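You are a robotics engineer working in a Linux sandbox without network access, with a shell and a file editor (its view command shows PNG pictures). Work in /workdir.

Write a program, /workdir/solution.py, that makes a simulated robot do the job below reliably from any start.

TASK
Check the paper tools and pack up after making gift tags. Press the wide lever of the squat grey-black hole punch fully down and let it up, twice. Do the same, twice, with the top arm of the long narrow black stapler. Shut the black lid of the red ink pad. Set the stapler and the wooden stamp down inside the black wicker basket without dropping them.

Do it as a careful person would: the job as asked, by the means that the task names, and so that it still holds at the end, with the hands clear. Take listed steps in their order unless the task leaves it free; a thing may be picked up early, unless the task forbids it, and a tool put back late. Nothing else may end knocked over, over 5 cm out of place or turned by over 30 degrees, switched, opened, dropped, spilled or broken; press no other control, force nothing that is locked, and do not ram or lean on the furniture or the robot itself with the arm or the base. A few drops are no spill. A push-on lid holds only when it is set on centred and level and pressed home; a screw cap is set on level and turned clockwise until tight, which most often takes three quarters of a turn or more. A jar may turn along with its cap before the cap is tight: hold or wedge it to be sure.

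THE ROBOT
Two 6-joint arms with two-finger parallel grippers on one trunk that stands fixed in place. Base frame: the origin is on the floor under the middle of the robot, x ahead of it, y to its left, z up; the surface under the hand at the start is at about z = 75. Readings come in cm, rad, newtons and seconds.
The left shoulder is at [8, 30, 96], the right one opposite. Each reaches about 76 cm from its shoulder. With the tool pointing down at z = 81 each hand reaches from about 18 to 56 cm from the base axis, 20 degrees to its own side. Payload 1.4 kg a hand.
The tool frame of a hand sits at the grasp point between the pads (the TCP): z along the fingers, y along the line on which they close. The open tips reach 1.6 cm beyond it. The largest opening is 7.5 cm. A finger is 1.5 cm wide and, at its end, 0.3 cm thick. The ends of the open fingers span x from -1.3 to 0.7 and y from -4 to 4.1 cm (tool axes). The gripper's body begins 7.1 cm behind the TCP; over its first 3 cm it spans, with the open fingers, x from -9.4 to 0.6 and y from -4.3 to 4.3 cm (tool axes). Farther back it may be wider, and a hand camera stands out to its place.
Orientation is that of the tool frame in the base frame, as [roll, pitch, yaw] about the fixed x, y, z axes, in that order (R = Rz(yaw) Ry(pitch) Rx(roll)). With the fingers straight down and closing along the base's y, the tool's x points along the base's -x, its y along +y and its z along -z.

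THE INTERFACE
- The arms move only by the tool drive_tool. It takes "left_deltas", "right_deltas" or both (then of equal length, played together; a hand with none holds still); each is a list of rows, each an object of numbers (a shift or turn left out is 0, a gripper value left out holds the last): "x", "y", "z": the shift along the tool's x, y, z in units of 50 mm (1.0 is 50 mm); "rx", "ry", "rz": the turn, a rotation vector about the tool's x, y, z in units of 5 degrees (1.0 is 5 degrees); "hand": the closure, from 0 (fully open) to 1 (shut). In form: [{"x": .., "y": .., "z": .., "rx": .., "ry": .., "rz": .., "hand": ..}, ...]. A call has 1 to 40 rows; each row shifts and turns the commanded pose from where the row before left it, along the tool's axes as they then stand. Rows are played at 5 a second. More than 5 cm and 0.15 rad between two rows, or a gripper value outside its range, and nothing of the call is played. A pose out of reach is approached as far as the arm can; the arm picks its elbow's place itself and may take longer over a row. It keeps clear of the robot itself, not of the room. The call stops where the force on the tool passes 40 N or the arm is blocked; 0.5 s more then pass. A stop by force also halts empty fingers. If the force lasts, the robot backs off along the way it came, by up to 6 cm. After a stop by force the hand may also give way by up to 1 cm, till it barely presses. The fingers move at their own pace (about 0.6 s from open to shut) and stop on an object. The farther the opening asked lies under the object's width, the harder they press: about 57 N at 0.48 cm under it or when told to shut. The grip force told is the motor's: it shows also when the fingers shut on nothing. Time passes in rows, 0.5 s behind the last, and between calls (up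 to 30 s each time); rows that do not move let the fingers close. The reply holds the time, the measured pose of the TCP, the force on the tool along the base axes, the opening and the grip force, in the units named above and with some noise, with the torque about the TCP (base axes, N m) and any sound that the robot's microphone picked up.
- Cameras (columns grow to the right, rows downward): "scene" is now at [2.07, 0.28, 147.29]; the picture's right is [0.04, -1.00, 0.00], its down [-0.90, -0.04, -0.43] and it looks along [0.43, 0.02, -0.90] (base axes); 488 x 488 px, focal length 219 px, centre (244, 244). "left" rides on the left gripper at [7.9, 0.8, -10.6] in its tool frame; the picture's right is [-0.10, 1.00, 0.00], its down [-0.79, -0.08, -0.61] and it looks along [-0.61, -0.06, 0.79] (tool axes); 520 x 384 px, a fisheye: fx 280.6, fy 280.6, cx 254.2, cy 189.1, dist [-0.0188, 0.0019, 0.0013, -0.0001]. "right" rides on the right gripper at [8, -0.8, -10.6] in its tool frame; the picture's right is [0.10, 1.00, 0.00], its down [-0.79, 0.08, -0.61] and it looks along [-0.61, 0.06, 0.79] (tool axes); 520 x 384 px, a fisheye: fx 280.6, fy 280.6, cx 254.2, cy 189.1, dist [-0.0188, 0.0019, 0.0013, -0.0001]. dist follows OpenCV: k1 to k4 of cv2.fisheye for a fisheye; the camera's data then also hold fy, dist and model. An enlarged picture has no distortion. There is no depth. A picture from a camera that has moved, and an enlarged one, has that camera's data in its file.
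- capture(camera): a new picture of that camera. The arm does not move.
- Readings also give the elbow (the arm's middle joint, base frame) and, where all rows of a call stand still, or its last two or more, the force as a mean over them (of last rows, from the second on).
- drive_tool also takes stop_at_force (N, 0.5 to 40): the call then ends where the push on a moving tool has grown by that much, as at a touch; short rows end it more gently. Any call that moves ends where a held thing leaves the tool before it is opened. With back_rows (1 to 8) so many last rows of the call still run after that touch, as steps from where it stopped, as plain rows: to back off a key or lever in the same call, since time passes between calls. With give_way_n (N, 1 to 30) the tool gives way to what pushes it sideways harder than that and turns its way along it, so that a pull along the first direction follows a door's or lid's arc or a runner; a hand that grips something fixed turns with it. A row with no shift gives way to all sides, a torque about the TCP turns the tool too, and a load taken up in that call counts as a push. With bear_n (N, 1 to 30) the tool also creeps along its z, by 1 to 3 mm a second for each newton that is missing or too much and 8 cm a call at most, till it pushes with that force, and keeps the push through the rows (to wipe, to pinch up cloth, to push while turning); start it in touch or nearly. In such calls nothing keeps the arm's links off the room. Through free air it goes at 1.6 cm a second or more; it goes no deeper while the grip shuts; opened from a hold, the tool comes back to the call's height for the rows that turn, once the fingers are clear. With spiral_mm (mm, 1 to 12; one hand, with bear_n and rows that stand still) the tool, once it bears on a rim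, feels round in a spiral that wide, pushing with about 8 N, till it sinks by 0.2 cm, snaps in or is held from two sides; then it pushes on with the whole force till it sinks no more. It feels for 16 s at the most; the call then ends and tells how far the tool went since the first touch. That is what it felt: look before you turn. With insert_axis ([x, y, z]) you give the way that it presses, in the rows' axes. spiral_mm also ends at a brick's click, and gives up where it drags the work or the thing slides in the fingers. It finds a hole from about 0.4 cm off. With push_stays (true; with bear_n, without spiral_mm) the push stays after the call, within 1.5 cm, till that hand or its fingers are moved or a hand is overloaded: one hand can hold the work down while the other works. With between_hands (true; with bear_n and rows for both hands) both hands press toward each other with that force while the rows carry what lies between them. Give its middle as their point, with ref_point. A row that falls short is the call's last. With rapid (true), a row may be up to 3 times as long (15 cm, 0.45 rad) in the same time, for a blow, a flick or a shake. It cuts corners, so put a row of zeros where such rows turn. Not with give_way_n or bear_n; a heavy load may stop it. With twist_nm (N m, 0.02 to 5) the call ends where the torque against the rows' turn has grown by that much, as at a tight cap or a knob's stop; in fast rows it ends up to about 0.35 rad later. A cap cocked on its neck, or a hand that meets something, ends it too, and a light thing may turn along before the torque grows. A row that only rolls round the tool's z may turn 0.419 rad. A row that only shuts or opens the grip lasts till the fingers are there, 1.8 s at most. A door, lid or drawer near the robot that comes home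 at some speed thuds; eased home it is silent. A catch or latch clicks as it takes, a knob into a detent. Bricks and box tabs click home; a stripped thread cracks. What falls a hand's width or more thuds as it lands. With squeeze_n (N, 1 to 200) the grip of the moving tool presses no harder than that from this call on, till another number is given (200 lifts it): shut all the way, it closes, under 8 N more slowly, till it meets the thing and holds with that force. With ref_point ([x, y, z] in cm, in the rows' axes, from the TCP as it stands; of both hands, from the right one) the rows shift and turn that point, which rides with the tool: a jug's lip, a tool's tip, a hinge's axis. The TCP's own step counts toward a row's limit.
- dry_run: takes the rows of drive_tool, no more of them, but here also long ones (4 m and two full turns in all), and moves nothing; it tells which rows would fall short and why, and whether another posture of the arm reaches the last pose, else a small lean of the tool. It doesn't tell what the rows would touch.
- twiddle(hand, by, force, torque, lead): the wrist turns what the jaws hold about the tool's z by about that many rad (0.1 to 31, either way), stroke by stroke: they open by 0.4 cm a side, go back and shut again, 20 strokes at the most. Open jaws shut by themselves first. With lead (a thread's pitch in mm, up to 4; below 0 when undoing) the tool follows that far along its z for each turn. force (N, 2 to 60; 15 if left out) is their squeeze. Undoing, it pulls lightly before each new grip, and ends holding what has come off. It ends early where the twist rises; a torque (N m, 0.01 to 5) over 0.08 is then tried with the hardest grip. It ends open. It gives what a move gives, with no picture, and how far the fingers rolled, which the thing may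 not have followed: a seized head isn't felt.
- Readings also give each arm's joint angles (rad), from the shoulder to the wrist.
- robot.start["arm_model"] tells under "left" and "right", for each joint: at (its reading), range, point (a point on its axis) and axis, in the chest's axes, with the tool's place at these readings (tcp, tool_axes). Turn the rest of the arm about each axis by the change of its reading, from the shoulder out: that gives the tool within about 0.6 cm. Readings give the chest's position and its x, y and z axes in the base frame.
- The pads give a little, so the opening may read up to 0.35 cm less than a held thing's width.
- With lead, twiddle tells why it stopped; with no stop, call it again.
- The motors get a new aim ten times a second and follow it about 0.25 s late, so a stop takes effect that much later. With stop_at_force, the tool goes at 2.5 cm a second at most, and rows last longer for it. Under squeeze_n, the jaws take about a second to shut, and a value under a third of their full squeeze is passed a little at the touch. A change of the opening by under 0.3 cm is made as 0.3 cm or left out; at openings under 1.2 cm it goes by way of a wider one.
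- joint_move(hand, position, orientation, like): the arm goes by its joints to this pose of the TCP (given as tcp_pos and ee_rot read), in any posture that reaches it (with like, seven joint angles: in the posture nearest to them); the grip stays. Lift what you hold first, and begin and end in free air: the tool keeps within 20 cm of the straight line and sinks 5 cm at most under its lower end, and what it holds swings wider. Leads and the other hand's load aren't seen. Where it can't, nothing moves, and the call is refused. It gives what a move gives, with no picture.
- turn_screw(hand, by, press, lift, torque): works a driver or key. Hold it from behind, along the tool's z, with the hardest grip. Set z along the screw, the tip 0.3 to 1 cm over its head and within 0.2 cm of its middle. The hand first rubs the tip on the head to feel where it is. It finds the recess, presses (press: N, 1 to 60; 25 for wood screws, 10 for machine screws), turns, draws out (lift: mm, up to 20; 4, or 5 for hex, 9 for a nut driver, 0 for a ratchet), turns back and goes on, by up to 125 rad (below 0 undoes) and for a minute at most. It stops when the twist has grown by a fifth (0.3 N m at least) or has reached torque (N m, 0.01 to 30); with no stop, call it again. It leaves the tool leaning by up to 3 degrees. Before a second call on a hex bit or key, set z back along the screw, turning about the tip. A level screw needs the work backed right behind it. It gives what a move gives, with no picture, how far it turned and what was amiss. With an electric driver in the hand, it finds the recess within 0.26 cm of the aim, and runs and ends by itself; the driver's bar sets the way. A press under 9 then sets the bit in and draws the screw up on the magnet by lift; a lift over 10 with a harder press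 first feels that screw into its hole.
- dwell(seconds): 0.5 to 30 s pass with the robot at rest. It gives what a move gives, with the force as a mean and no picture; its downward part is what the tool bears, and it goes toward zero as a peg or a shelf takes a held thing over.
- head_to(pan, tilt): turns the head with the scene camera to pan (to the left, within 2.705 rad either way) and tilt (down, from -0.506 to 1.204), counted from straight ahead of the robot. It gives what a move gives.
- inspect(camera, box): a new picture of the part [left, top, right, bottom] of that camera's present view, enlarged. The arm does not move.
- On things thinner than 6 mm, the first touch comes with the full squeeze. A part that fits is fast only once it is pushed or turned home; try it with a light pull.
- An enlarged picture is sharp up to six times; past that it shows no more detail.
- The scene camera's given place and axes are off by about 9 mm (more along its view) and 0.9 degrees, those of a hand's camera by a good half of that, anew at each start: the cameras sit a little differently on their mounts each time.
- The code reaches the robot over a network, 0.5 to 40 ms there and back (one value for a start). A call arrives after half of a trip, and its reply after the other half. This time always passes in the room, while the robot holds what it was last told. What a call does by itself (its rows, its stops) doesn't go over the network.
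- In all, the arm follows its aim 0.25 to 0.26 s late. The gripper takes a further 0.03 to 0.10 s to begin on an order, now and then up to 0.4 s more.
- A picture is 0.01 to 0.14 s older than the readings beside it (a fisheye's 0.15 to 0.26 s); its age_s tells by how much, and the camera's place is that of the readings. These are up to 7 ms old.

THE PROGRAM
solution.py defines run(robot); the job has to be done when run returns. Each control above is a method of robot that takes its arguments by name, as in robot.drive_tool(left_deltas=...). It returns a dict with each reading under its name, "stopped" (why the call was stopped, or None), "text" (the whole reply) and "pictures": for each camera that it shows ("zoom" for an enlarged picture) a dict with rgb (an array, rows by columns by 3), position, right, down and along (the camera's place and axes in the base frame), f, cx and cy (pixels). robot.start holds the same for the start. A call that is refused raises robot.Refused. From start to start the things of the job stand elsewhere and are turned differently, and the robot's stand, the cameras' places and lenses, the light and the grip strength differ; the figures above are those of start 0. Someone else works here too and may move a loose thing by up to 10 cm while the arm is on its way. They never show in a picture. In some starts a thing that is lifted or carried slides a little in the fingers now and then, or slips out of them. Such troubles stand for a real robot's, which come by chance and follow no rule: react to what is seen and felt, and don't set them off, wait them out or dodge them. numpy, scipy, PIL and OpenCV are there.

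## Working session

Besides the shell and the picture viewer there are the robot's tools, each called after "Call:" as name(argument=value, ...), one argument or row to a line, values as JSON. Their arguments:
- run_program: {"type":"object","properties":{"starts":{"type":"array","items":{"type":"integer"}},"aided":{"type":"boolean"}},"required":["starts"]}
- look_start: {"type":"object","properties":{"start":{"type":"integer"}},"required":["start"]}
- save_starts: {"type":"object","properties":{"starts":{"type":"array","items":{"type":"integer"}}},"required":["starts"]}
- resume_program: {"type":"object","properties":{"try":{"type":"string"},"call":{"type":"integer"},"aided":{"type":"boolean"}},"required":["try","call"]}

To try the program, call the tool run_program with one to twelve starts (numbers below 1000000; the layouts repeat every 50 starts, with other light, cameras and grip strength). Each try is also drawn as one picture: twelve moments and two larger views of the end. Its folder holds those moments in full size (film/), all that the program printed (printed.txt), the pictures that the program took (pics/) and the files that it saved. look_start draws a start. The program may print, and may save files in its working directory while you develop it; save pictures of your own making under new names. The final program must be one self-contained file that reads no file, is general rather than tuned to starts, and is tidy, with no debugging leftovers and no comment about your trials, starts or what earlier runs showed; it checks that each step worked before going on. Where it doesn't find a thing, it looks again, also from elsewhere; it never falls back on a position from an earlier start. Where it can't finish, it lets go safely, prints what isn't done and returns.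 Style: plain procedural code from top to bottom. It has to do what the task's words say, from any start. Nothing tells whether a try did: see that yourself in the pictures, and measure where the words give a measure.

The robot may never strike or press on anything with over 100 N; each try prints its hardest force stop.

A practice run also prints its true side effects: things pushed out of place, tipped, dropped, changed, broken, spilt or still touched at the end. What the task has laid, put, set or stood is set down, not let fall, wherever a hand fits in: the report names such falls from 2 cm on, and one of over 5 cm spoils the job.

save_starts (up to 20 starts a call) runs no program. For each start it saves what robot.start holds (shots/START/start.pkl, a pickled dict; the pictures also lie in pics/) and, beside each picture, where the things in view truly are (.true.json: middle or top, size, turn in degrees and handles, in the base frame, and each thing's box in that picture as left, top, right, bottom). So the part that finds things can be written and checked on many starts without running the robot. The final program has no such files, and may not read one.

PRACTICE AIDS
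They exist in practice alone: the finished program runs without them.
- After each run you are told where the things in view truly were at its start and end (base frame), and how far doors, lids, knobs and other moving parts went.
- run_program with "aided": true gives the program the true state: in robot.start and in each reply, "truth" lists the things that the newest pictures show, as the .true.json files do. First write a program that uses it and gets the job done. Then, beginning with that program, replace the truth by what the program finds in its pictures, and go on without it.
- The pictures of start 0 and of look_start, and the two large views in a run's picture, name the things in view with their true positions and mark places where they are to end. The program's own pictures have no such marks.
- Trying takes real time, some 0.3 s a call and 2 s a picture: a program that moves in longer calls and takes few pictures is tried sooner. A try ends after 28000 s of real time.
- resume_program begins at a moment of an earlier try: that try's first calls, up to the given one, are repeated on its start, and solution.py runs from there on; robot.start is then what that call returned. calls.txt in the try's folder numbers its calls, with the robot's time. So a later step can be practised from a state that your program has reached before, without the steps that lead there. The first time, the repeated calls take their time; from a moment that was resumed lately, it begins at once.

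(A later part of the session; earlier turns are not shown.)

```bash
cd /workdir; ls; ls dev; wc -l dev/p*.py dev/hook.py; cat dev/build.sh
```

```text
dev
pics
runs
shots
solution.py
start0
base.py
build.sh
e1.py
e2.py
e3.py
e4.py
e5.py
fingerfit.py
hook.py
m0.png
m1.png
m2.png
mont.py
p1_arm.py
p2_see.py
p3_plan.py
p4_job.py
shapefit.pkl
shapefit.py
sheet.py
sum.sh
t1.py
t10.py
t11.py
t12.py
t13.py
t2.py
t3.py
t4.py
t5.py
t6.py
t7.py
t8.py
t9.py
v.png
v2.png
  225 dev/p1_arm.py
  551 dev/p2_see.py
  271 dev/p3_plan.py
  283 dev/p4_job.py
   85 dev/hook.py
 1415 total
#!/bin/bash
cd /workdir/dev
for f in p1_arm p2_see p3_plan p4_job; do cat $f.py; [ $f != p4_job ] && echo; done > ../solution.py
[ "$1" = dev ] && cat hook.py >> ../solution.py
python3 -m py_compile ../solution.py && rm -rf ../__pycache__
```

```bash
cd /workdir; cat dev/p2_see.py
```

```text
# ---------------------------------------------------------------- the things' shapes
# A shape is a list of convex parts, each given by its corners. The origin is under the
# middle of the foot. x points to the punch's grip, the stapler's hinge, the pad's hinge.

LID_HINGE, LID_LENGTH, LID_THICK = np.array([3.6, 0.0, 1.0]), 6.95, 0.8
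BASKET_FOOT, BASKET_RIM, BASKET_HEIGHT, BASKET_FLOOR = np.array([16.3, 11.2]), np.array([18.4, 13.4]), 14.2, 0.6
KNOB = np.array([0.0, 0.0, 5.8])


def slab(x_from, x_to, half_width, radius, *heights):
    """A rectangle with round corners at each of the heights."""
    return np.array([[x + way * radius * np.cos(a), side * (half_width - radius + radius * np.sin(a)), z]
                     for x, way in ((x_to - radius, 1), (x_from + radius, -1)) for side in (1, -1)
                     for a in np.radians([0, 30, 60, 90]) for z in heights])


def rings(*radius_and_height):
    return np.array([[r * np.cos(a), r * np.sin(a), z] for r, z in radius_and_height
                     for a in np.radians(np.arange(0, 360, 20))])


def stapler_shape():
    arm = [[x, side * share * half, low + (top - low) * rise]
           for x, half, low, top in [(-6.8, 0.8, 4.2, 5.3), (-6.2, 1.48, 4.4, 5.75), (-4.5, 1.67, 4.3, 5.9),
                                     (0, 1.77, 3.85, 5.6), (4, 1.66, 3.45, 4.85), (6.7, 1.56, 2.95, 4.15),
                                     (7.2, 1.0, 2.8, 3.7)]
           for side in (1, -1) for share, rise in ((1, 0), (1, 0.55), (0.75, 0.9), (0.35, 1))]
    foot = np.vstack([slab(-7.5, 7.5, 1.9, 1.2, 0.15, 0.45), slab(-7.3, 7.3, 1.7, 1.2, 0.7)])
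    return [foot, slab(3.8, 6.6, 1.3, 0.2, 0.5, 3.2), np.array(arm)]


def punch_shape():
    cuts = [[[x + bulge * (1 - share ** 2), side * share * 5.3, top - drop] for side in (1, -1)
             for share, drop in ((1, 0.9), (1, 0.35), (0.8, 0.05), (0.45, 0), (0.15, 0))]
            for x, top, bulge in [(-2.95, 4.3, 0), (-0.7, 5.8, 0), (2.15, 6.9, 0), (4.3, 7.3, 0.3)]]
    foot = np.vstack([slab(-5.25, 5.25, 5.75, 1.05, 0.15, 1.05), slab(-5, 5, 5.5, 1.05, 1.4)])
    return [foot, slab(-4.5, -0.5, 5.0, 0.4, 1, 3.6)] + [np.array(a + b) for a, b in zip(cuts, cuts[1:])]


def pad_shape(lid_angle):
    tray = np.vstack([slab(-3.55, 3.55, 5.5, 0.4, 0.05, 1.0), slab(-3.1, 3.1, 5.05, 0.1, 1.35)])
    lid = slab(-LID_LENGTH, 0.05, 5.45, 0.4, 0, LID_THICK)
    return [tray, lid @ about(1, lid_angle).T + LID_HINGE]


def stamp_shape():
    knob = rings((0.62, 4.0), (1.42, 5.7), (1.41, 6.3), (1.32, 6.6), (1.08, 6.87), (0.7, 7.08), (0.25, 7.2))
    return [slab(-2.6, 2.6, 1.6, 0.15, 0.2, 1.6), rings((0.62, 1.6), (0.62, 4.2)), knob]


def basket_shape():
    return [np.vstack([slab(-16.4, 16.4, 11.35, 2.1, 0.2), slab(-18.4, 18.4, 13.4, 2.35, 13.0, 13.8),
                       slab(-17.9, 17.9, 12.9, 2.35, BASKET_HEIGHT)])]


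def finger_shape(width):
    """Both fingers as the hand's camera sees them, in tool axes."""
    parts = []
    for side in (1, -1):
        cuts = [[[x, side * (width / 2 + y), z] for x, y in ((near, inner), (near, outer), (far, inner), (far, inner + 0.15))]
                for z, near, far, inner, outer in [(1.56, 0.4, -0.5, 0.16, 0.27), (0.99, 0.58, -0.46, -0.03, 0.29),
                                                   (-1.44, 0.68, -2.27, -0.03, 0.63), (-4.47, 0.64, -5.79, 0.31, 1.92),
                                                   (-6.01, 0.72, -9.0, 0.3, 2.43)]]
        parts += [np.array(a + b) for a, b in zip(cuts, cuts[1:])]
    return parts


SHAPES = {BASKET: basket_shape(), PAD: pad_shape(np.radians(100)), PUNCH: punch_shape(),
          STAPLER: stapler_shape(), STAMP: stamp_shape()}
COLOURS = {BASKET: ["weave"], STAMP: ["wood"], **dict.fromkeys((PAD, PUNCH, STAPLER), ["solid", "dark"])}

# Ways to rest on the table: the rotation and the origin's height. The first is upright.
UPRIGHT = (np.eye(3), 0.0)
RESTS = {STAPLER: [UPRIGHT, (about(0, np.pi / 2), 1.9), (about(0, -np.pi / 2), 1.9)],
         STAMP: [UPRIGHT, (about(0, np.radians(92)), 1.65), (about(1, np.radians(104)), 2.9)]}


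def new_thing(name, x, y, yaw, rest=UPRIGHT):
    return {"name": name, "shape": SHAPES[name], "colours": COLOURS[name], "slack": 2.5 if name == BASKET else 1,
            "pos": np.array([x, y, TABLE + rest[1]]), "rot": about(2, yaw) @ rest[0], "rest": rest[1]}


def with_lid(pad, angle):
    return dict(pad, shape=pad_shape(angle), lid=angle)


def resting_at(thing, level):
    return dict(thing, pos=np.r_[thing["pos"][:2], level + thing["rest"]])


def parts_of(thing):
    return [part @ thing["rot"].T + thing["pos"] for part in thing["shape"]]


def middle_of(thing):
    corners = np.vstack(thing["shape"])
    return thing["pos"] + thing["rot"] @ (corners.min(0) + corners.max(0)) / 2


def top_of(thing):
    corners = np.vstack(parts_of(thing))
    return corners[corners[:, 2] > corners[:, 2].max() - 1].mean(0)


def shifted(thing, x, y, yaw):
    """A copy of the thing, slid over the table and turned about its middle."""
    middle, spin = middle_of(thing), about(2, yaw)
    return dict(thing, pos=middle + spin @ (thing["pos"] - middle) + [x, y, 0], rot=spin @ thing["rot"])


def is_upright(thing):
    return thing["rot"][2, 2] > 0.9


# ---------------------------------------------------------------- pictures

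def project(view, points):
    """Pixel places of points in the base frame."""
    offset = points - view["position"]
    x, y, z = offset @ view["right"], offset @ view["down"], offset @ view["along"]
    if view.get("model") == "fisheye":
        aside = np.hypot(x, y) + 1e-9
        angle = np.arctan2(aside, z)
        scale = angle * np.polyval(np.r_[view["dist"][::-1], 1], angle ** 2) / aside
    else:
        scale = 1 / np.maximum(z, 1e-3)
    return np.stack([view["cx"] + view["f"] * scale * x, view["cy"] + view.get("fy", view["f"]) * scale * y], -1)


def sample(image, pixels, outside=np.nan):
    return map_coordinates(image, [pixels[..., 1], pixels[..., 0]], order=1, cval=outside)


def pixels_per_cm(view, point):
    return view["f"] / np.linalg.norm(point - view["position"], axis=-1)


def corrected(view, error, pivot):
    """The view with its camera turned by error[3:] about the pivot and shifted by error[:3]."""
    spin = turn(error[3:])
    return dict(view, position=pivot + spin @ (view["position"] - pivot) + error[:3],
                right=spin @ view["right"], down=spin @ view["down"], along=spin @ view["along"])


def colour_maps(rgb):
    """How much each pixel is yellow cloth, wood, red ink, dark, or anything solid but wood."""
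    image = cv2.GaussianBlur(rgb.astype(np.float32), (0, 0), 0.7)
    red, green, blue = np.moveaxis(image, -1, 0)
    hue = np.degrees(np.arctan2(1.732 * (green - blue), 2 * red - green - blue))
    bright = image.max(2)
    chroma = bright - image.min(2)
    saturation = chroma / (bright + 8)
    plain_cloth = (hue > 40) & (hue < 70) & (saturation > 0.5) & (bright > 90) & (bright < 248)
    hue -= np.median(hue[plain_cloth]) if plain_cloth.sum() > 500 else 49
    yellow = np.minimum(red, green) - blue
    yellow_near = cv2.dilate(yellow, np.ones((5, 5), np.uint8))
    cloth = np.minimum.reduce([ramp(yellow / np.maximum(yellow_near, 1), 0.3, 0.7), ramp(saturation, 0.38, 0.5),
                               ramp(hue, -12, -6), ramp(hue, 26, 18), ramp(yellow, 18, 38)])
    wood = np.minimum.reduce([ramp(hue, -6, -12), ramp(hue, -28, -23), ramp(chroma, 28, 45),
                              ramp(saturation, 0.24, 0.32)])
    solid = np.clip(1 - cloth - wood, 0, 1) * ramp(np.minimum(red, green), 200, 170)
    light = bright / np.percentile(bright, 90)
    return {"cloth": cloth, "wood": wood, "solid": solid,
            "dark": np.maximum(ramp(light, 0.7, 0.45) * (1 - cloth), ramp(light, 0.52, 0.34)),
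            "red": ramp(hue, -36, -41) * ramp(hue, -75, -65) * ramp(chroma, 40, 60),
            "weave": cv2.morphologyEx(solid, cv2.MORPH_CLOSE, np.ones((7, 7), np.uint8))}


def silhouette(view, parts, margin):
    """A mask of what convex parts cover in the picture, grown by the margin in cm."""
    mask = np.zeros(view["rgb"].shape[:2], np.uint8)
    for part in parts:
        if ((part - view["position"]) @ view["along"]).min() > 1:
            hull = cv2.convexHull(np.clip(project(view, part), -3000, 3000).round().astype(np.int32))
            cv2.fillConvexPoly(mask, hull, 1)
            cv2.polylines(mask, [hull], True, 1, int(2 * margin * pixels_per_cm(view, part.mean(0))) + 1)
    return mask > 0


def own_hand_mask(view, pos, rot, width):
    """Where a hand's camera sees its own gripper, or nothing at all."""
    body = [grid([x, x - 3.3], [y, y + 3.7], [-6, -9]) for x in (0.6, -2.7, -6) for y in (-7.4, -3.7, 0, 3.7)]
    heels = [grid([0.7, -6], [side * (width / 2 + 0.4), side * (width / 2 + 2.9)], [-4.6, -6]) for side in (1, -1)]
    mask = silhouette(view, [part @ rot.T + pos for part in finger_shape(width) + body + heels], 0.3)
    rows, columns = np.indices(mask.shape)
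    return mask | (np.hypot(columns - view["cx"], rows - view["cy"]) > 0.97 * view["f"])


def robot_mask(job, view):
    """Where the arms stand in a picture from the head."""
    mask = np.zeros(view["rgb"].shape[:2], np.uint8)
    for hand in HANDS:
        pos, rot = pose_of(job, hand)
        balls = np.vstack([hand_points(opening_of(job, hand)), job["load"][hand]])
        centres, radii = arm_points(hand, pos[None], rot[None], balls)
        upper_arm = np.linspace(SWING_AXIS[hand], links_for(hand, joints_for(hand, pos, rot))[0], 8)
        for centre, radius in zip(np.vstack([centres[0], upper_arm]), np.r_[radii, [5.0] * 8]):
            depth = (centre - view["position"]) @ view["along"]
            if depth > 5:
                place = np.clip(project(view, centre), -5000, 5000).astype(int).tolist()
                cv2.circle(mask, place, int((radius + 1.8) * view["f"] / depth), 1, -1)
    return mask > 0


def head_view(job, points, margin):
    """An enlarged picture from the head that holds the points, with a margin in cm."""
    whole = job["head_picture"]
    places = project(whole, points)
    half = np.ptp(places, axis=0).max() / 2 + margin * pixels_per_cm(whole, points.mean(0))
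    middle = (places.min(0) + places.max(0)) / 2
    size = np.array(whole["rgb"].shape[1::-1])
    box = np.r_[np.clip(middle - half, 0, size - 12), np.clip(middle + half, 12, size)].astype(int).tolist()
    view = job["robot"].inspect(camera="scene", box=box)["pictures"]["zoom"]
    view = dict(view, position=view["position"] + job["head_error"])
    return dict(view, hidden=robot_mask(job, view), **colour_maps(view["rgb"]))


# ---------------------------------------------------------------- fitting shapes to pictures

def outline(thing, eye, count):
    """Points on the thing's outline as seen from the eye, with their outward directions."""
    parts = parts_of(thing)
    sight = middle_of(thing) - eye
    distance = np.linalg.norm(sight)
    across = unit(np.cross(sight, [0.01, 1, 0.02]))
    axes = np.array([across, np.cross(sight / distance, across), sight / distance ** 2])
    flat = [(part - eye) @ axes.T for part in parts]
    flat = [corners[:, :2] / np.maximum(corners[:, 2:], 0.05) for corners in flat]
    hulls = [cv2.convexHull(corners.astype(np.float32), returnPoints=False)[:, 0] for corners in flat]
    step = cv2.arcLength(cv2.convexHull(np.vstack(flat).astype(np.float32)), True) / count
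    points, normals = [], []
    for index, (part, corners, hull) in enumerate(zip(parts, flat, hulls)):
        sides = corners[np.roll(hull, -1)] - corners[hull]
        run = np.r_[0, np.cumsum(np.linalg.norm(sides, axis=1))]
        along = np.arange(step / 2, run[-1], step)
        side = np.searchsorted(run, along, "right") - 1
        share = ((along - run[side]) / np.diff(run)[side])[:, None]
        normal = unit(sides[side][:, ::-1] * [1, -1])
        beside = corners[hull[side]] + share * sides[side] + 0.25 * normal
        free = np.ones(len(along), bool)
        for other in range(len(parts)):
            if other != index:
                rim = flat[other][hulls[other]]
                edge, offset = np.roll(rim, -1, 0) - rim, beside[:, None] - rim
                free &= (edge[:, 0] * offset[..., 1] - edge[:, 1] * offset[..., 0] < 0).any(1)
        points.append((part[hull[side]] * (1 - share) + part[np.roll(hull, -1)[side]] * share)[free])
        normals.append(normal[free] @ axes[:2])
    return np.vstack(points), np.vstack(normals)


def colour_of(view, thing):
    """The maps in which the thing stands out, with NaN wherever the view is blocked."""
    return [np.where(view["hidden"], np.nan, view[colour]).astype(np.float32) for colour in thing["colours"]]


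def likeness(view, colour, thing, shifts, band, count=70):
    """For each shift of the thing, how well its colour ends at its outline (0 to 1), within band cm."""
    points, normals = outline(thing, view["position"], count)
    inside, outside = (project(view, points + side * band * normals + shifts[:, None]) for side in (-1, 1))
    contrast = [sample(image, inside) * (1 - 0.7 * np.nan_to_num(sample(image, outside), nan=0.5)) for image in colour]
    return np.nan_to_num(np.max(contrast, 0), nan=0.4).mean(1)


def edge_gaps(view, colour, points, normals, reach):
    """Per outline point: pixels outward to the nearest edge, if one was found, if the place is in sight,
    and how the gap closes when the point shifts."""
    places = project(view, points)
    outward = unit(project(view, points + 0.05 * normals) - places)
    steps = np.arange(-reach - 3, reach + 3.01, 0.5)
    profiles = np.array([sample(image, places[:, None] + steps[:, None] * outward[:, None]) for image in colour])
    kernel = np.r_[np.linspace(0.3, 1, 6), 0, -np.linspace(1, 0.3, 6)] / 3.9
    fall = (np.lib.stride_tricks.sliding_window_view(profiles, 13, 2) @ kernel).max(0)
    steps = steps[6:-6]
    in_sight = ~np.isnan(fall[:, len(steps) // 2])
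    fall = np.nan_to_num(fall)
    best = np.argmax(fall * (1 - 0.3 * np.abs(steps) / reach), 1)
    peak = np.clip(best, 1, len(steps) - 2)
    before, at, after = (fall[np.arange(len(peak)), peak + k] for k in (-1, 0, 1))
    gaps = steps[peak] + 0.5 * np.clip((after - before) / (2 * np.maximum(2 * at - before - after, 1e-3)), -1, 1)
    slopes = np.stack([((project(view, points + 0.01 * axis) - places) * outward).sum(1) for axis in np.eye(3)], 1)
    return gaps, (at > 0.5) & (best == peak) & in_sight, in_sight, slopes / 0.01


def refine(view, thing, camera_doubt=(0,) * 6, thing_doubt=(3, 3, 0.3), error=(0,) * 6):
    """Fit the thing's place (x, y, yaw) and the camera's error (a shift, and a turn about the thing's top)
    to the edges in the view. The doubts tell how far each may be off.
    Gives the thing, the view put right, and the error."""
    doubt = np.maximum(np.r_[camera_doubt, thing_doubt], 1e-5)
    change, pivot, colour = np.r_[error, 0.0, 0.0, 0.0], top_of(thing), colour_of(view, thing)
    for reach_cm in (1.0, 1.0, 0.7, 0.7, 0.5, 0.5, 0.35, 0.35, 0.35):
        seen_from, trial = corrected(view, change[:6], pivot), shifted(thing, *change[6:])
        points, normals = outline(trial, seen_from["position"], 140)
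        scale = thing["slack"] * pixels_per_cm(seen_from, middle_of(trial))
        reach = max(reach_cm * scale, 2.5)
        gaps, found, _, slopes = edge_gaps(seen_from, colour, points, normals, reach)
        jacobian = np.c_[-slopes, -np.cross(points - pivot - change[:3], slopes),
                         slopes[:, :2], np.cross(points - middle_of(trial), slopes)[:, 2]]
        weights = found / (1 + (gaps / (0.4 * reach)) ** 2) ** 2 / (0.2 * scale) ** 2
        change += np.linalg.solve(np.diag(doubt ** -2) + jacobian.T @ (jacobian * weights[:, None]),
                                  jacobian.T @ (weights * gaps) - change / doubt ** 2)
    return shifted(thing, *change[6:]), corrected(view, change[:6], pivot), change[:6]


def agreement(view, thing, tolerance=0.25):
    """The share of the thing's outline in sight that lies on an edge, and the share that is in sight."""
    points, normals = outline(thing, view["position"], 140)
    allowed = max(tolerance * thing["slack"] * pixels_per_cm(view, middle_of(thing)), 1.2)
    gaps, found, in_sight, _ = edge_gaps(view, colour_of(view, thing), points, normals, 2 * allowed)
    return (found * np.exp(-(gaps / allowed) ** 2 / 2)).sum() / max(in_sight.sum(), 1), in_sight.mean()


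def search_near(view, thing, distance, angle):
    """The best match for the thing within a distance and an angle of where it is thought to be."""
    colour = colour_of(view, thing)
    steps = np.arange(-distance, distance + 0.01, 0.5)
    shifts = grid(steps, steps, [0])
    best = []
    for yaw in np.radians(np.arange(-angle, angle + 1, 5)):
        scores = likeness(view, colour, shifted(thing, 0, 0, yaw), shifts, 0.45)
        scores -= 0.03 * np.linalg.norm(shifts, axis=1) / distance + 0.05 * abs(yaw)
        best.append((scores.max(), *shifts[scores.argmax(), :2], yaw))
    return shifted(thing, *max(best)[1:])


def search_table(job, view, thing):
    """The best matches for a thing anywhere on the table, in any direction, best first."""
    colour = colour_of(view, thing)
    big = thing["name"] == BASKET
    step, band = (1.6, 1.3) if big else (0.5, 0.4) if thing["name"] == STAMP else (0.8, 0.65)
    middle = middle_of(thing)
    spots = grid(np.arange(22, 86, step), np.arange(-56, 66, step), [middle[2]])
    spots = spots[table_room(job, spots) > -1]
    patch = int(pixels_per_cm(view, spots.mean(0)) * (8 if big else 1.5)) + 1
    key, least = (view["red"], 0.1) if thing.get("lid") else (np.nan_to_num(colour[0]), 0.45)
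    spots = spots[sample(cv2.blur(key, (patch, patch)), project(view, spots), 0) > least]
    tiles = np.unique(np.floor(spots / 20), axis=0, return_inverse=True)[1].ravel()
    matches = []
    for tile in np.unique(tiles):
        here = spots[tiles == tile]
        for yaw in np.radians(np.arange(0, 180, 6) if big else np.arange(0, 360, 10)):
            trial = shifted(thing, *(here.mean(0) - middle)[:2], yaw)
            scores = likeness(view, colour, trial, here - here.mean(0), band)
            matches.append((scores.max(), *(here[scores.argmax()] - middle)[:2], yaw))
    best = []
    for match in sorted(matches, reverse=True):
        if len(best) < 3 and all(np.hypot(match[1] - m[1], match[2] - m[2]) > 4 for m in best):
            best.append(match)
    return [(score, shifted(thing, x, y, yaw)) for score, x, y, yaw in best]


# ---------------------------------------------------------------- keeping track of the table

ROOM_ORIGIN, ROOM_SIZE = np.array([5.0, -75.0, TABLE]), (100, 151, 46)  # a grid of 1 cm cells


def table_room(job, points):
    """How far points lie inside the table's edge."""
    return map_coordinates(job["table"], np.moveaxis((points - ROOM_ORIGIN)[..., :2], -1, 0), order=1, mode="nearest")


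def floor_cells():
    return (grid(np.arange(ROOM_SIZE[0]), np.arange(ROOM_SIZE[1]), [0]) + ROOM_ORIGIN).reshape(*ROOM_SIZE[:2], 3)


def map_table(job):
    """Find the cloth-covered top in the head's whole picture."""
    view = job["head_picture"]
    cloth = sample(colour_maps(view["rgb"])["cloth"], project(view, floor_cells()), 0) > 0.7
    cloth = cv2.morphologyEx(cloth.astype(np.uint8), cv2.MORPH_OPEN, np.ones((3, 3), np.uint8))
    top = np.zeros(cloth.shape, np.uint8)
    if cloth.any():
        cv2.fillConvexPoly(top, cv2.convexHull(cv2.findNonZero(cloth)), 1)
    job["table"] = distance_transform_edt(top) - distance_transform_edt(1 - top)


def map_clutter(job, view):
    """Distances to whatever else stands on the table, taken to be as tall as it looks."""
    other = (view["solid"] + view["wood"] > 0.6) & ~view["hidden"]
    for thing in job["things"].values():
        other &= ~silhouette(view, parts_of(thing), 6.0 if thing["name"] == BASKET else 1.2)
    other = cv2.morphologyEx(other.astype(np.float32), cv2.MORPH_OPEN, np.ones((5, 5), np.uint8))
    other = cv2.dilate(other, np.ones((3, 3), np.uint8))
    cells = floor_cells()
    standing, height = job["table"] > 3, np.zeros(ROOM_SIZE[:2])
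    for level in range(9):
        standing &= sample(other, project(view, cells + level * UP), 0) > 0.5
        height += standing
    height[standing] = 40
    filled = np.arange(ROOM_SIZE[2]) < height[..., None]
    filled[-1, -1, 0] = True
    job["clutter"] = distance_transform_edt(~filled).astype(np.float32) - 0.5


def without(view, things):
    """The view with these things counted as blocking it."""
    hidden = view["hidden"].copy()
    for thing in things:
        hidden |= silhouette(view, parts_of(thing), 0.3)
    return dict(view, hidden=hidden)


def ink_shown(view, pad):
    ink = grid(np.linspace(-2.4, 2.4, 7), np.linspace(-4, 4, 7), [1.35]) @ pad["rot"].T + pad["pos"]
    return sample(view["red"], project(view, ink), 0).mean()


def merit(view, thing, tolerance=0.25):
    """How well a thing fits a view from the head; a pad has to show as much ink as its lid leaves bare."""
    score, in_sight = agreement(view, thing, tolerance)
    if thing["name"] == PAD:
        score *= 1 - ramp(abs(ink_shown(view, thing) - ramp(thing["lid"], 0.15, 0.7)), 0.3, 1)
    return score * ramp(in_sight, 0.2, 0.4)


def lid_fitted(view, pad):
    """The pad with the angle of its lid as it shows in the view."""
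    trials = [with_lid(pad, angle) for angle in np.radians(np.r_[0, 4:150:6])]
    trials = [refine(view, trial)[0] for trial in sorted(trials, key=lambda trial: -merit(view, trial, 0.4))[:4]]
    return max(trials, key=lambda trial: merit(view, trial, 0.15))


def fit_from_head(view, thing, distance, angle):
    """The best fit within a distance and an angle of where the thing is thought to be."""
    guess = search_near(view, thing, distance, angle)
    fits = [refine(view, shifted(guess, x, y, 0))[0] for x, y in ((0, 0), (0.6, 0), (-0.6, 0), (0, 0.6), (0, -0.6))]
    return max(fits, key=lambda fit: agreement(view, fit, 0.15)[0])


def inspected(job, thing, known):
    """Fit a thing, both ways round, to an enlarged picture from the head. Gives the merit and the thing."""
    view = without(head_view(job, np.vstack(parts_of(thing)), 5.0), known)
    fits = [fit_from_head(view, shifted(thing, 0, 0, yaw), 3.0, 10) for yaw in (0, np.pi)]
    if thing["name"] == PAD:
        fits = [lid_fitted(view, fit) for fit in fits]
    best = fits[int(merit(view, fits[1], 0.15) > merit(view, fits[0], 0.15) + 0.02)]
    return merit(view, best), best


def discover(job, view, name, before):
    """Find a thing where it was before, else anywhere on the table, upright or fallen over. None if it isn't seen."""
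    known = on_table(job)
    best = inspected(job, before, known) if before else (0, None)
    starts = [new_thing(name, 0, 0, 0, rest) for rest in RESTS.get(name, [UPRIGHT])]
    if name == PAD:
        starts = [with_lid(starts[0], angle) for angle in np.radians([100, 0])]
    for start in starts:
        for likely, thing in search_table(job, without(view, known), start) if best[0] < 0.75 else ():
            if likely > 0.55 and best[0] < 0.75:
                best = max(best, inspected(job, thing, known), key=lambda fit: fit[0])
    return best[1] if best[0] > 0.58 else None


def locate(job, names):
    """Bring the places of these things up to date, from the head; those not found are forgotten.
    Gives the view of the table."""
    view = head_view(job, grid([26, 84], [-46, 60], [TABLE]), 0)
    things, doubtful = job["things"], {}
    for name in names:
        doubtful[name] = resting_at(things.pop(name), TABLE) if name in things else None
        if doubtful[name]:
            clear = without(view, on_table(job))
            thing = fit_from_head(clear, doubtful[name], 1.5, 5)
            if merit(clear, thing) > 0.75:
                things[name] = thing
                del doubtful[name]
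    for name, before in doubtful.items():
        thing = discover(job, view, name, before)
        if thing:
            things[name] = thing
    for name, (pos, rot, length) in job["packed"].items() if BASKET in things else ():
        axes = things[BASKET]["rot"] @ about(2, np.pi * (things[BASKET]["rot"][:, 0] @ length < 0))
        things[name] = dict(things[name], pos=things[BASKET]["pos"] + axes @ pos, rot=axes @ rot)
    return view


def on_table(job):
    return [thing for name, thing in job["things"].items() if name not in job["packed"]]


def note_packed(job, thing):
    """Remember how a thing lies in the basket, so that it can be moved along with it."""
    basket = job["things"][BASKET]
    job["packed"][thing["name"]] = ((thing["pos"] - basket["pos"]) @ basket["rot"], basket["rot"].T @ thing["rot"],
                                    basket["rot"][:, 0])


def camera_mount(view, pos, rot, width):
    """How well the open fingers' outline fits, and how far it shows the camera to sit off its given place."""
    fingers = {"shape": finger_shape(width), "colours": ["dark"], "slack": 1, "pos": pos, "rot": rot}
    steps = np.arange(-1.8, 1.81, 0.3)
    shifts = grid(steps, steps[2:-2], steps) @ rot.T
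    shift = shifts[likeness(view, [view["dark"]], fingers, shifts, 0.2).argmax()]
    view = dict(view, position=view["position"] - shift, hidden=np.zeros(view["dark"].shape, bool))
    _, view, error = refine(view, fingers, (0.6, 0.6, 0.6, 0, 0, 0), (0, 0, 0))
    return agreement(view, fingers, 0.1)[0], rot.T @ (error[:3] - shift)


def hand_view(job, hand):
    """A picture from a hand's camera, taken once the arm has come to rest."""
    drive(job, hand, [STILL])
    view = job["robot"].capture(camera=hand)["pictures"][hand]
    view = dict(view, **colour_maps(view["rgb"]))
    pos, rot = pose_of(job, hand)
    width = opening_of(job, hand)
    if width > WIDE_OPEN - 0.3:
        job["mount"][hand] = max(job["mount"][hand], camera_mount(view, pos, rot, width), key=lambda fit: fit[0])
    view["position"] = view["position"] + rot @ job["mount"][hand][1]
    return dict(view, hidden=own_hand_mask(view, pos, rot, width))


def fit_from_hand(view, thing, tool_rot):
    """Fit a thing near its expected place to a hand's view. A hand held out sideways sags below its
    reading, so the thing may seem to float. Gives the merit and the thing as placed for the readings."""
    thing, sag = resting_at(thing, TABLE), 0.35 + 1.1 * (1 - tool_rot[2, 2] ** 2)
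    fits = []
    for drop in sag * np.array([-0.5, 0.3, 1.1, 1.9]):
        guess = search_near(dict(view, position=view["position"] - drop * UP), thing, 4.5, 15)
        fit, seen_from, error = refine(view, guess, (0, 0, sag, 0.07, 0.07, 0), error=(0, 0, -drop, 0, 0, 0))
        score, in_sight = agreement(seen_from, fit)
        fits.append((score * ramp(in_sight, 0.3, 0.5) - 0.015 * (error[2] / sag) ** 2, resting_at(fit, TABLE - error[2])))
    return max(fits, key=lambda fit: fit[0])


def sight_from_hand(job, hand, thing):
    """The thing as the hand's camera finds it, the other way round if that fits better, or None."""
    view, rot = hand_view(job, hand), pose_of(job, hand)[1]
    score, seen = fit_from_hand(view, thing, rot)
    if score < 0.8 and thing["name"] in (PUNCH, STAPLER):
        other_score, other = fit_from_hand(view, shifted(thing, 0, 0, np.pi), rot)
        if other_score > score + 0.08:
            score, seen = other_score, other
    return seen if score > 0.5 else None


def still_there(job, hand, thing):
    """A last look from close by: does the part of the thing in sight still lie where it was seen?"""
    view = dict(hand_view(job, hand))
    guess = search_near(view, thing, 1.0, 0)
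    fit, seen_from, _ = refine(view, guess, (0, 0, 0.4, 0.03, 0.03, 0), (1, 1, 0.05))
    score, in_sight = agreement(seen_from, fit, 0.3)
    job["check"] = (score, in_sight, fit, seen_from)
    return in_sight < 0.12 or score > 0.4


def align_head(job, expected, seen):
    """Shift the head's picture of the table toward where the hands find things."""
    job["head_misses"].append(job["head_error"] + (middle_of(seen) - middle_of(expected)) * [1, 1, 0])
    shift = np.median(job["head_misses"], axis=0) - job["head_error"]
    job["head_error"] = job["head_error"] + shift
    job["things"] = {name: dict(thing, pos=thing["pos"] + shift) for name, thing in job["things"].items()}
```

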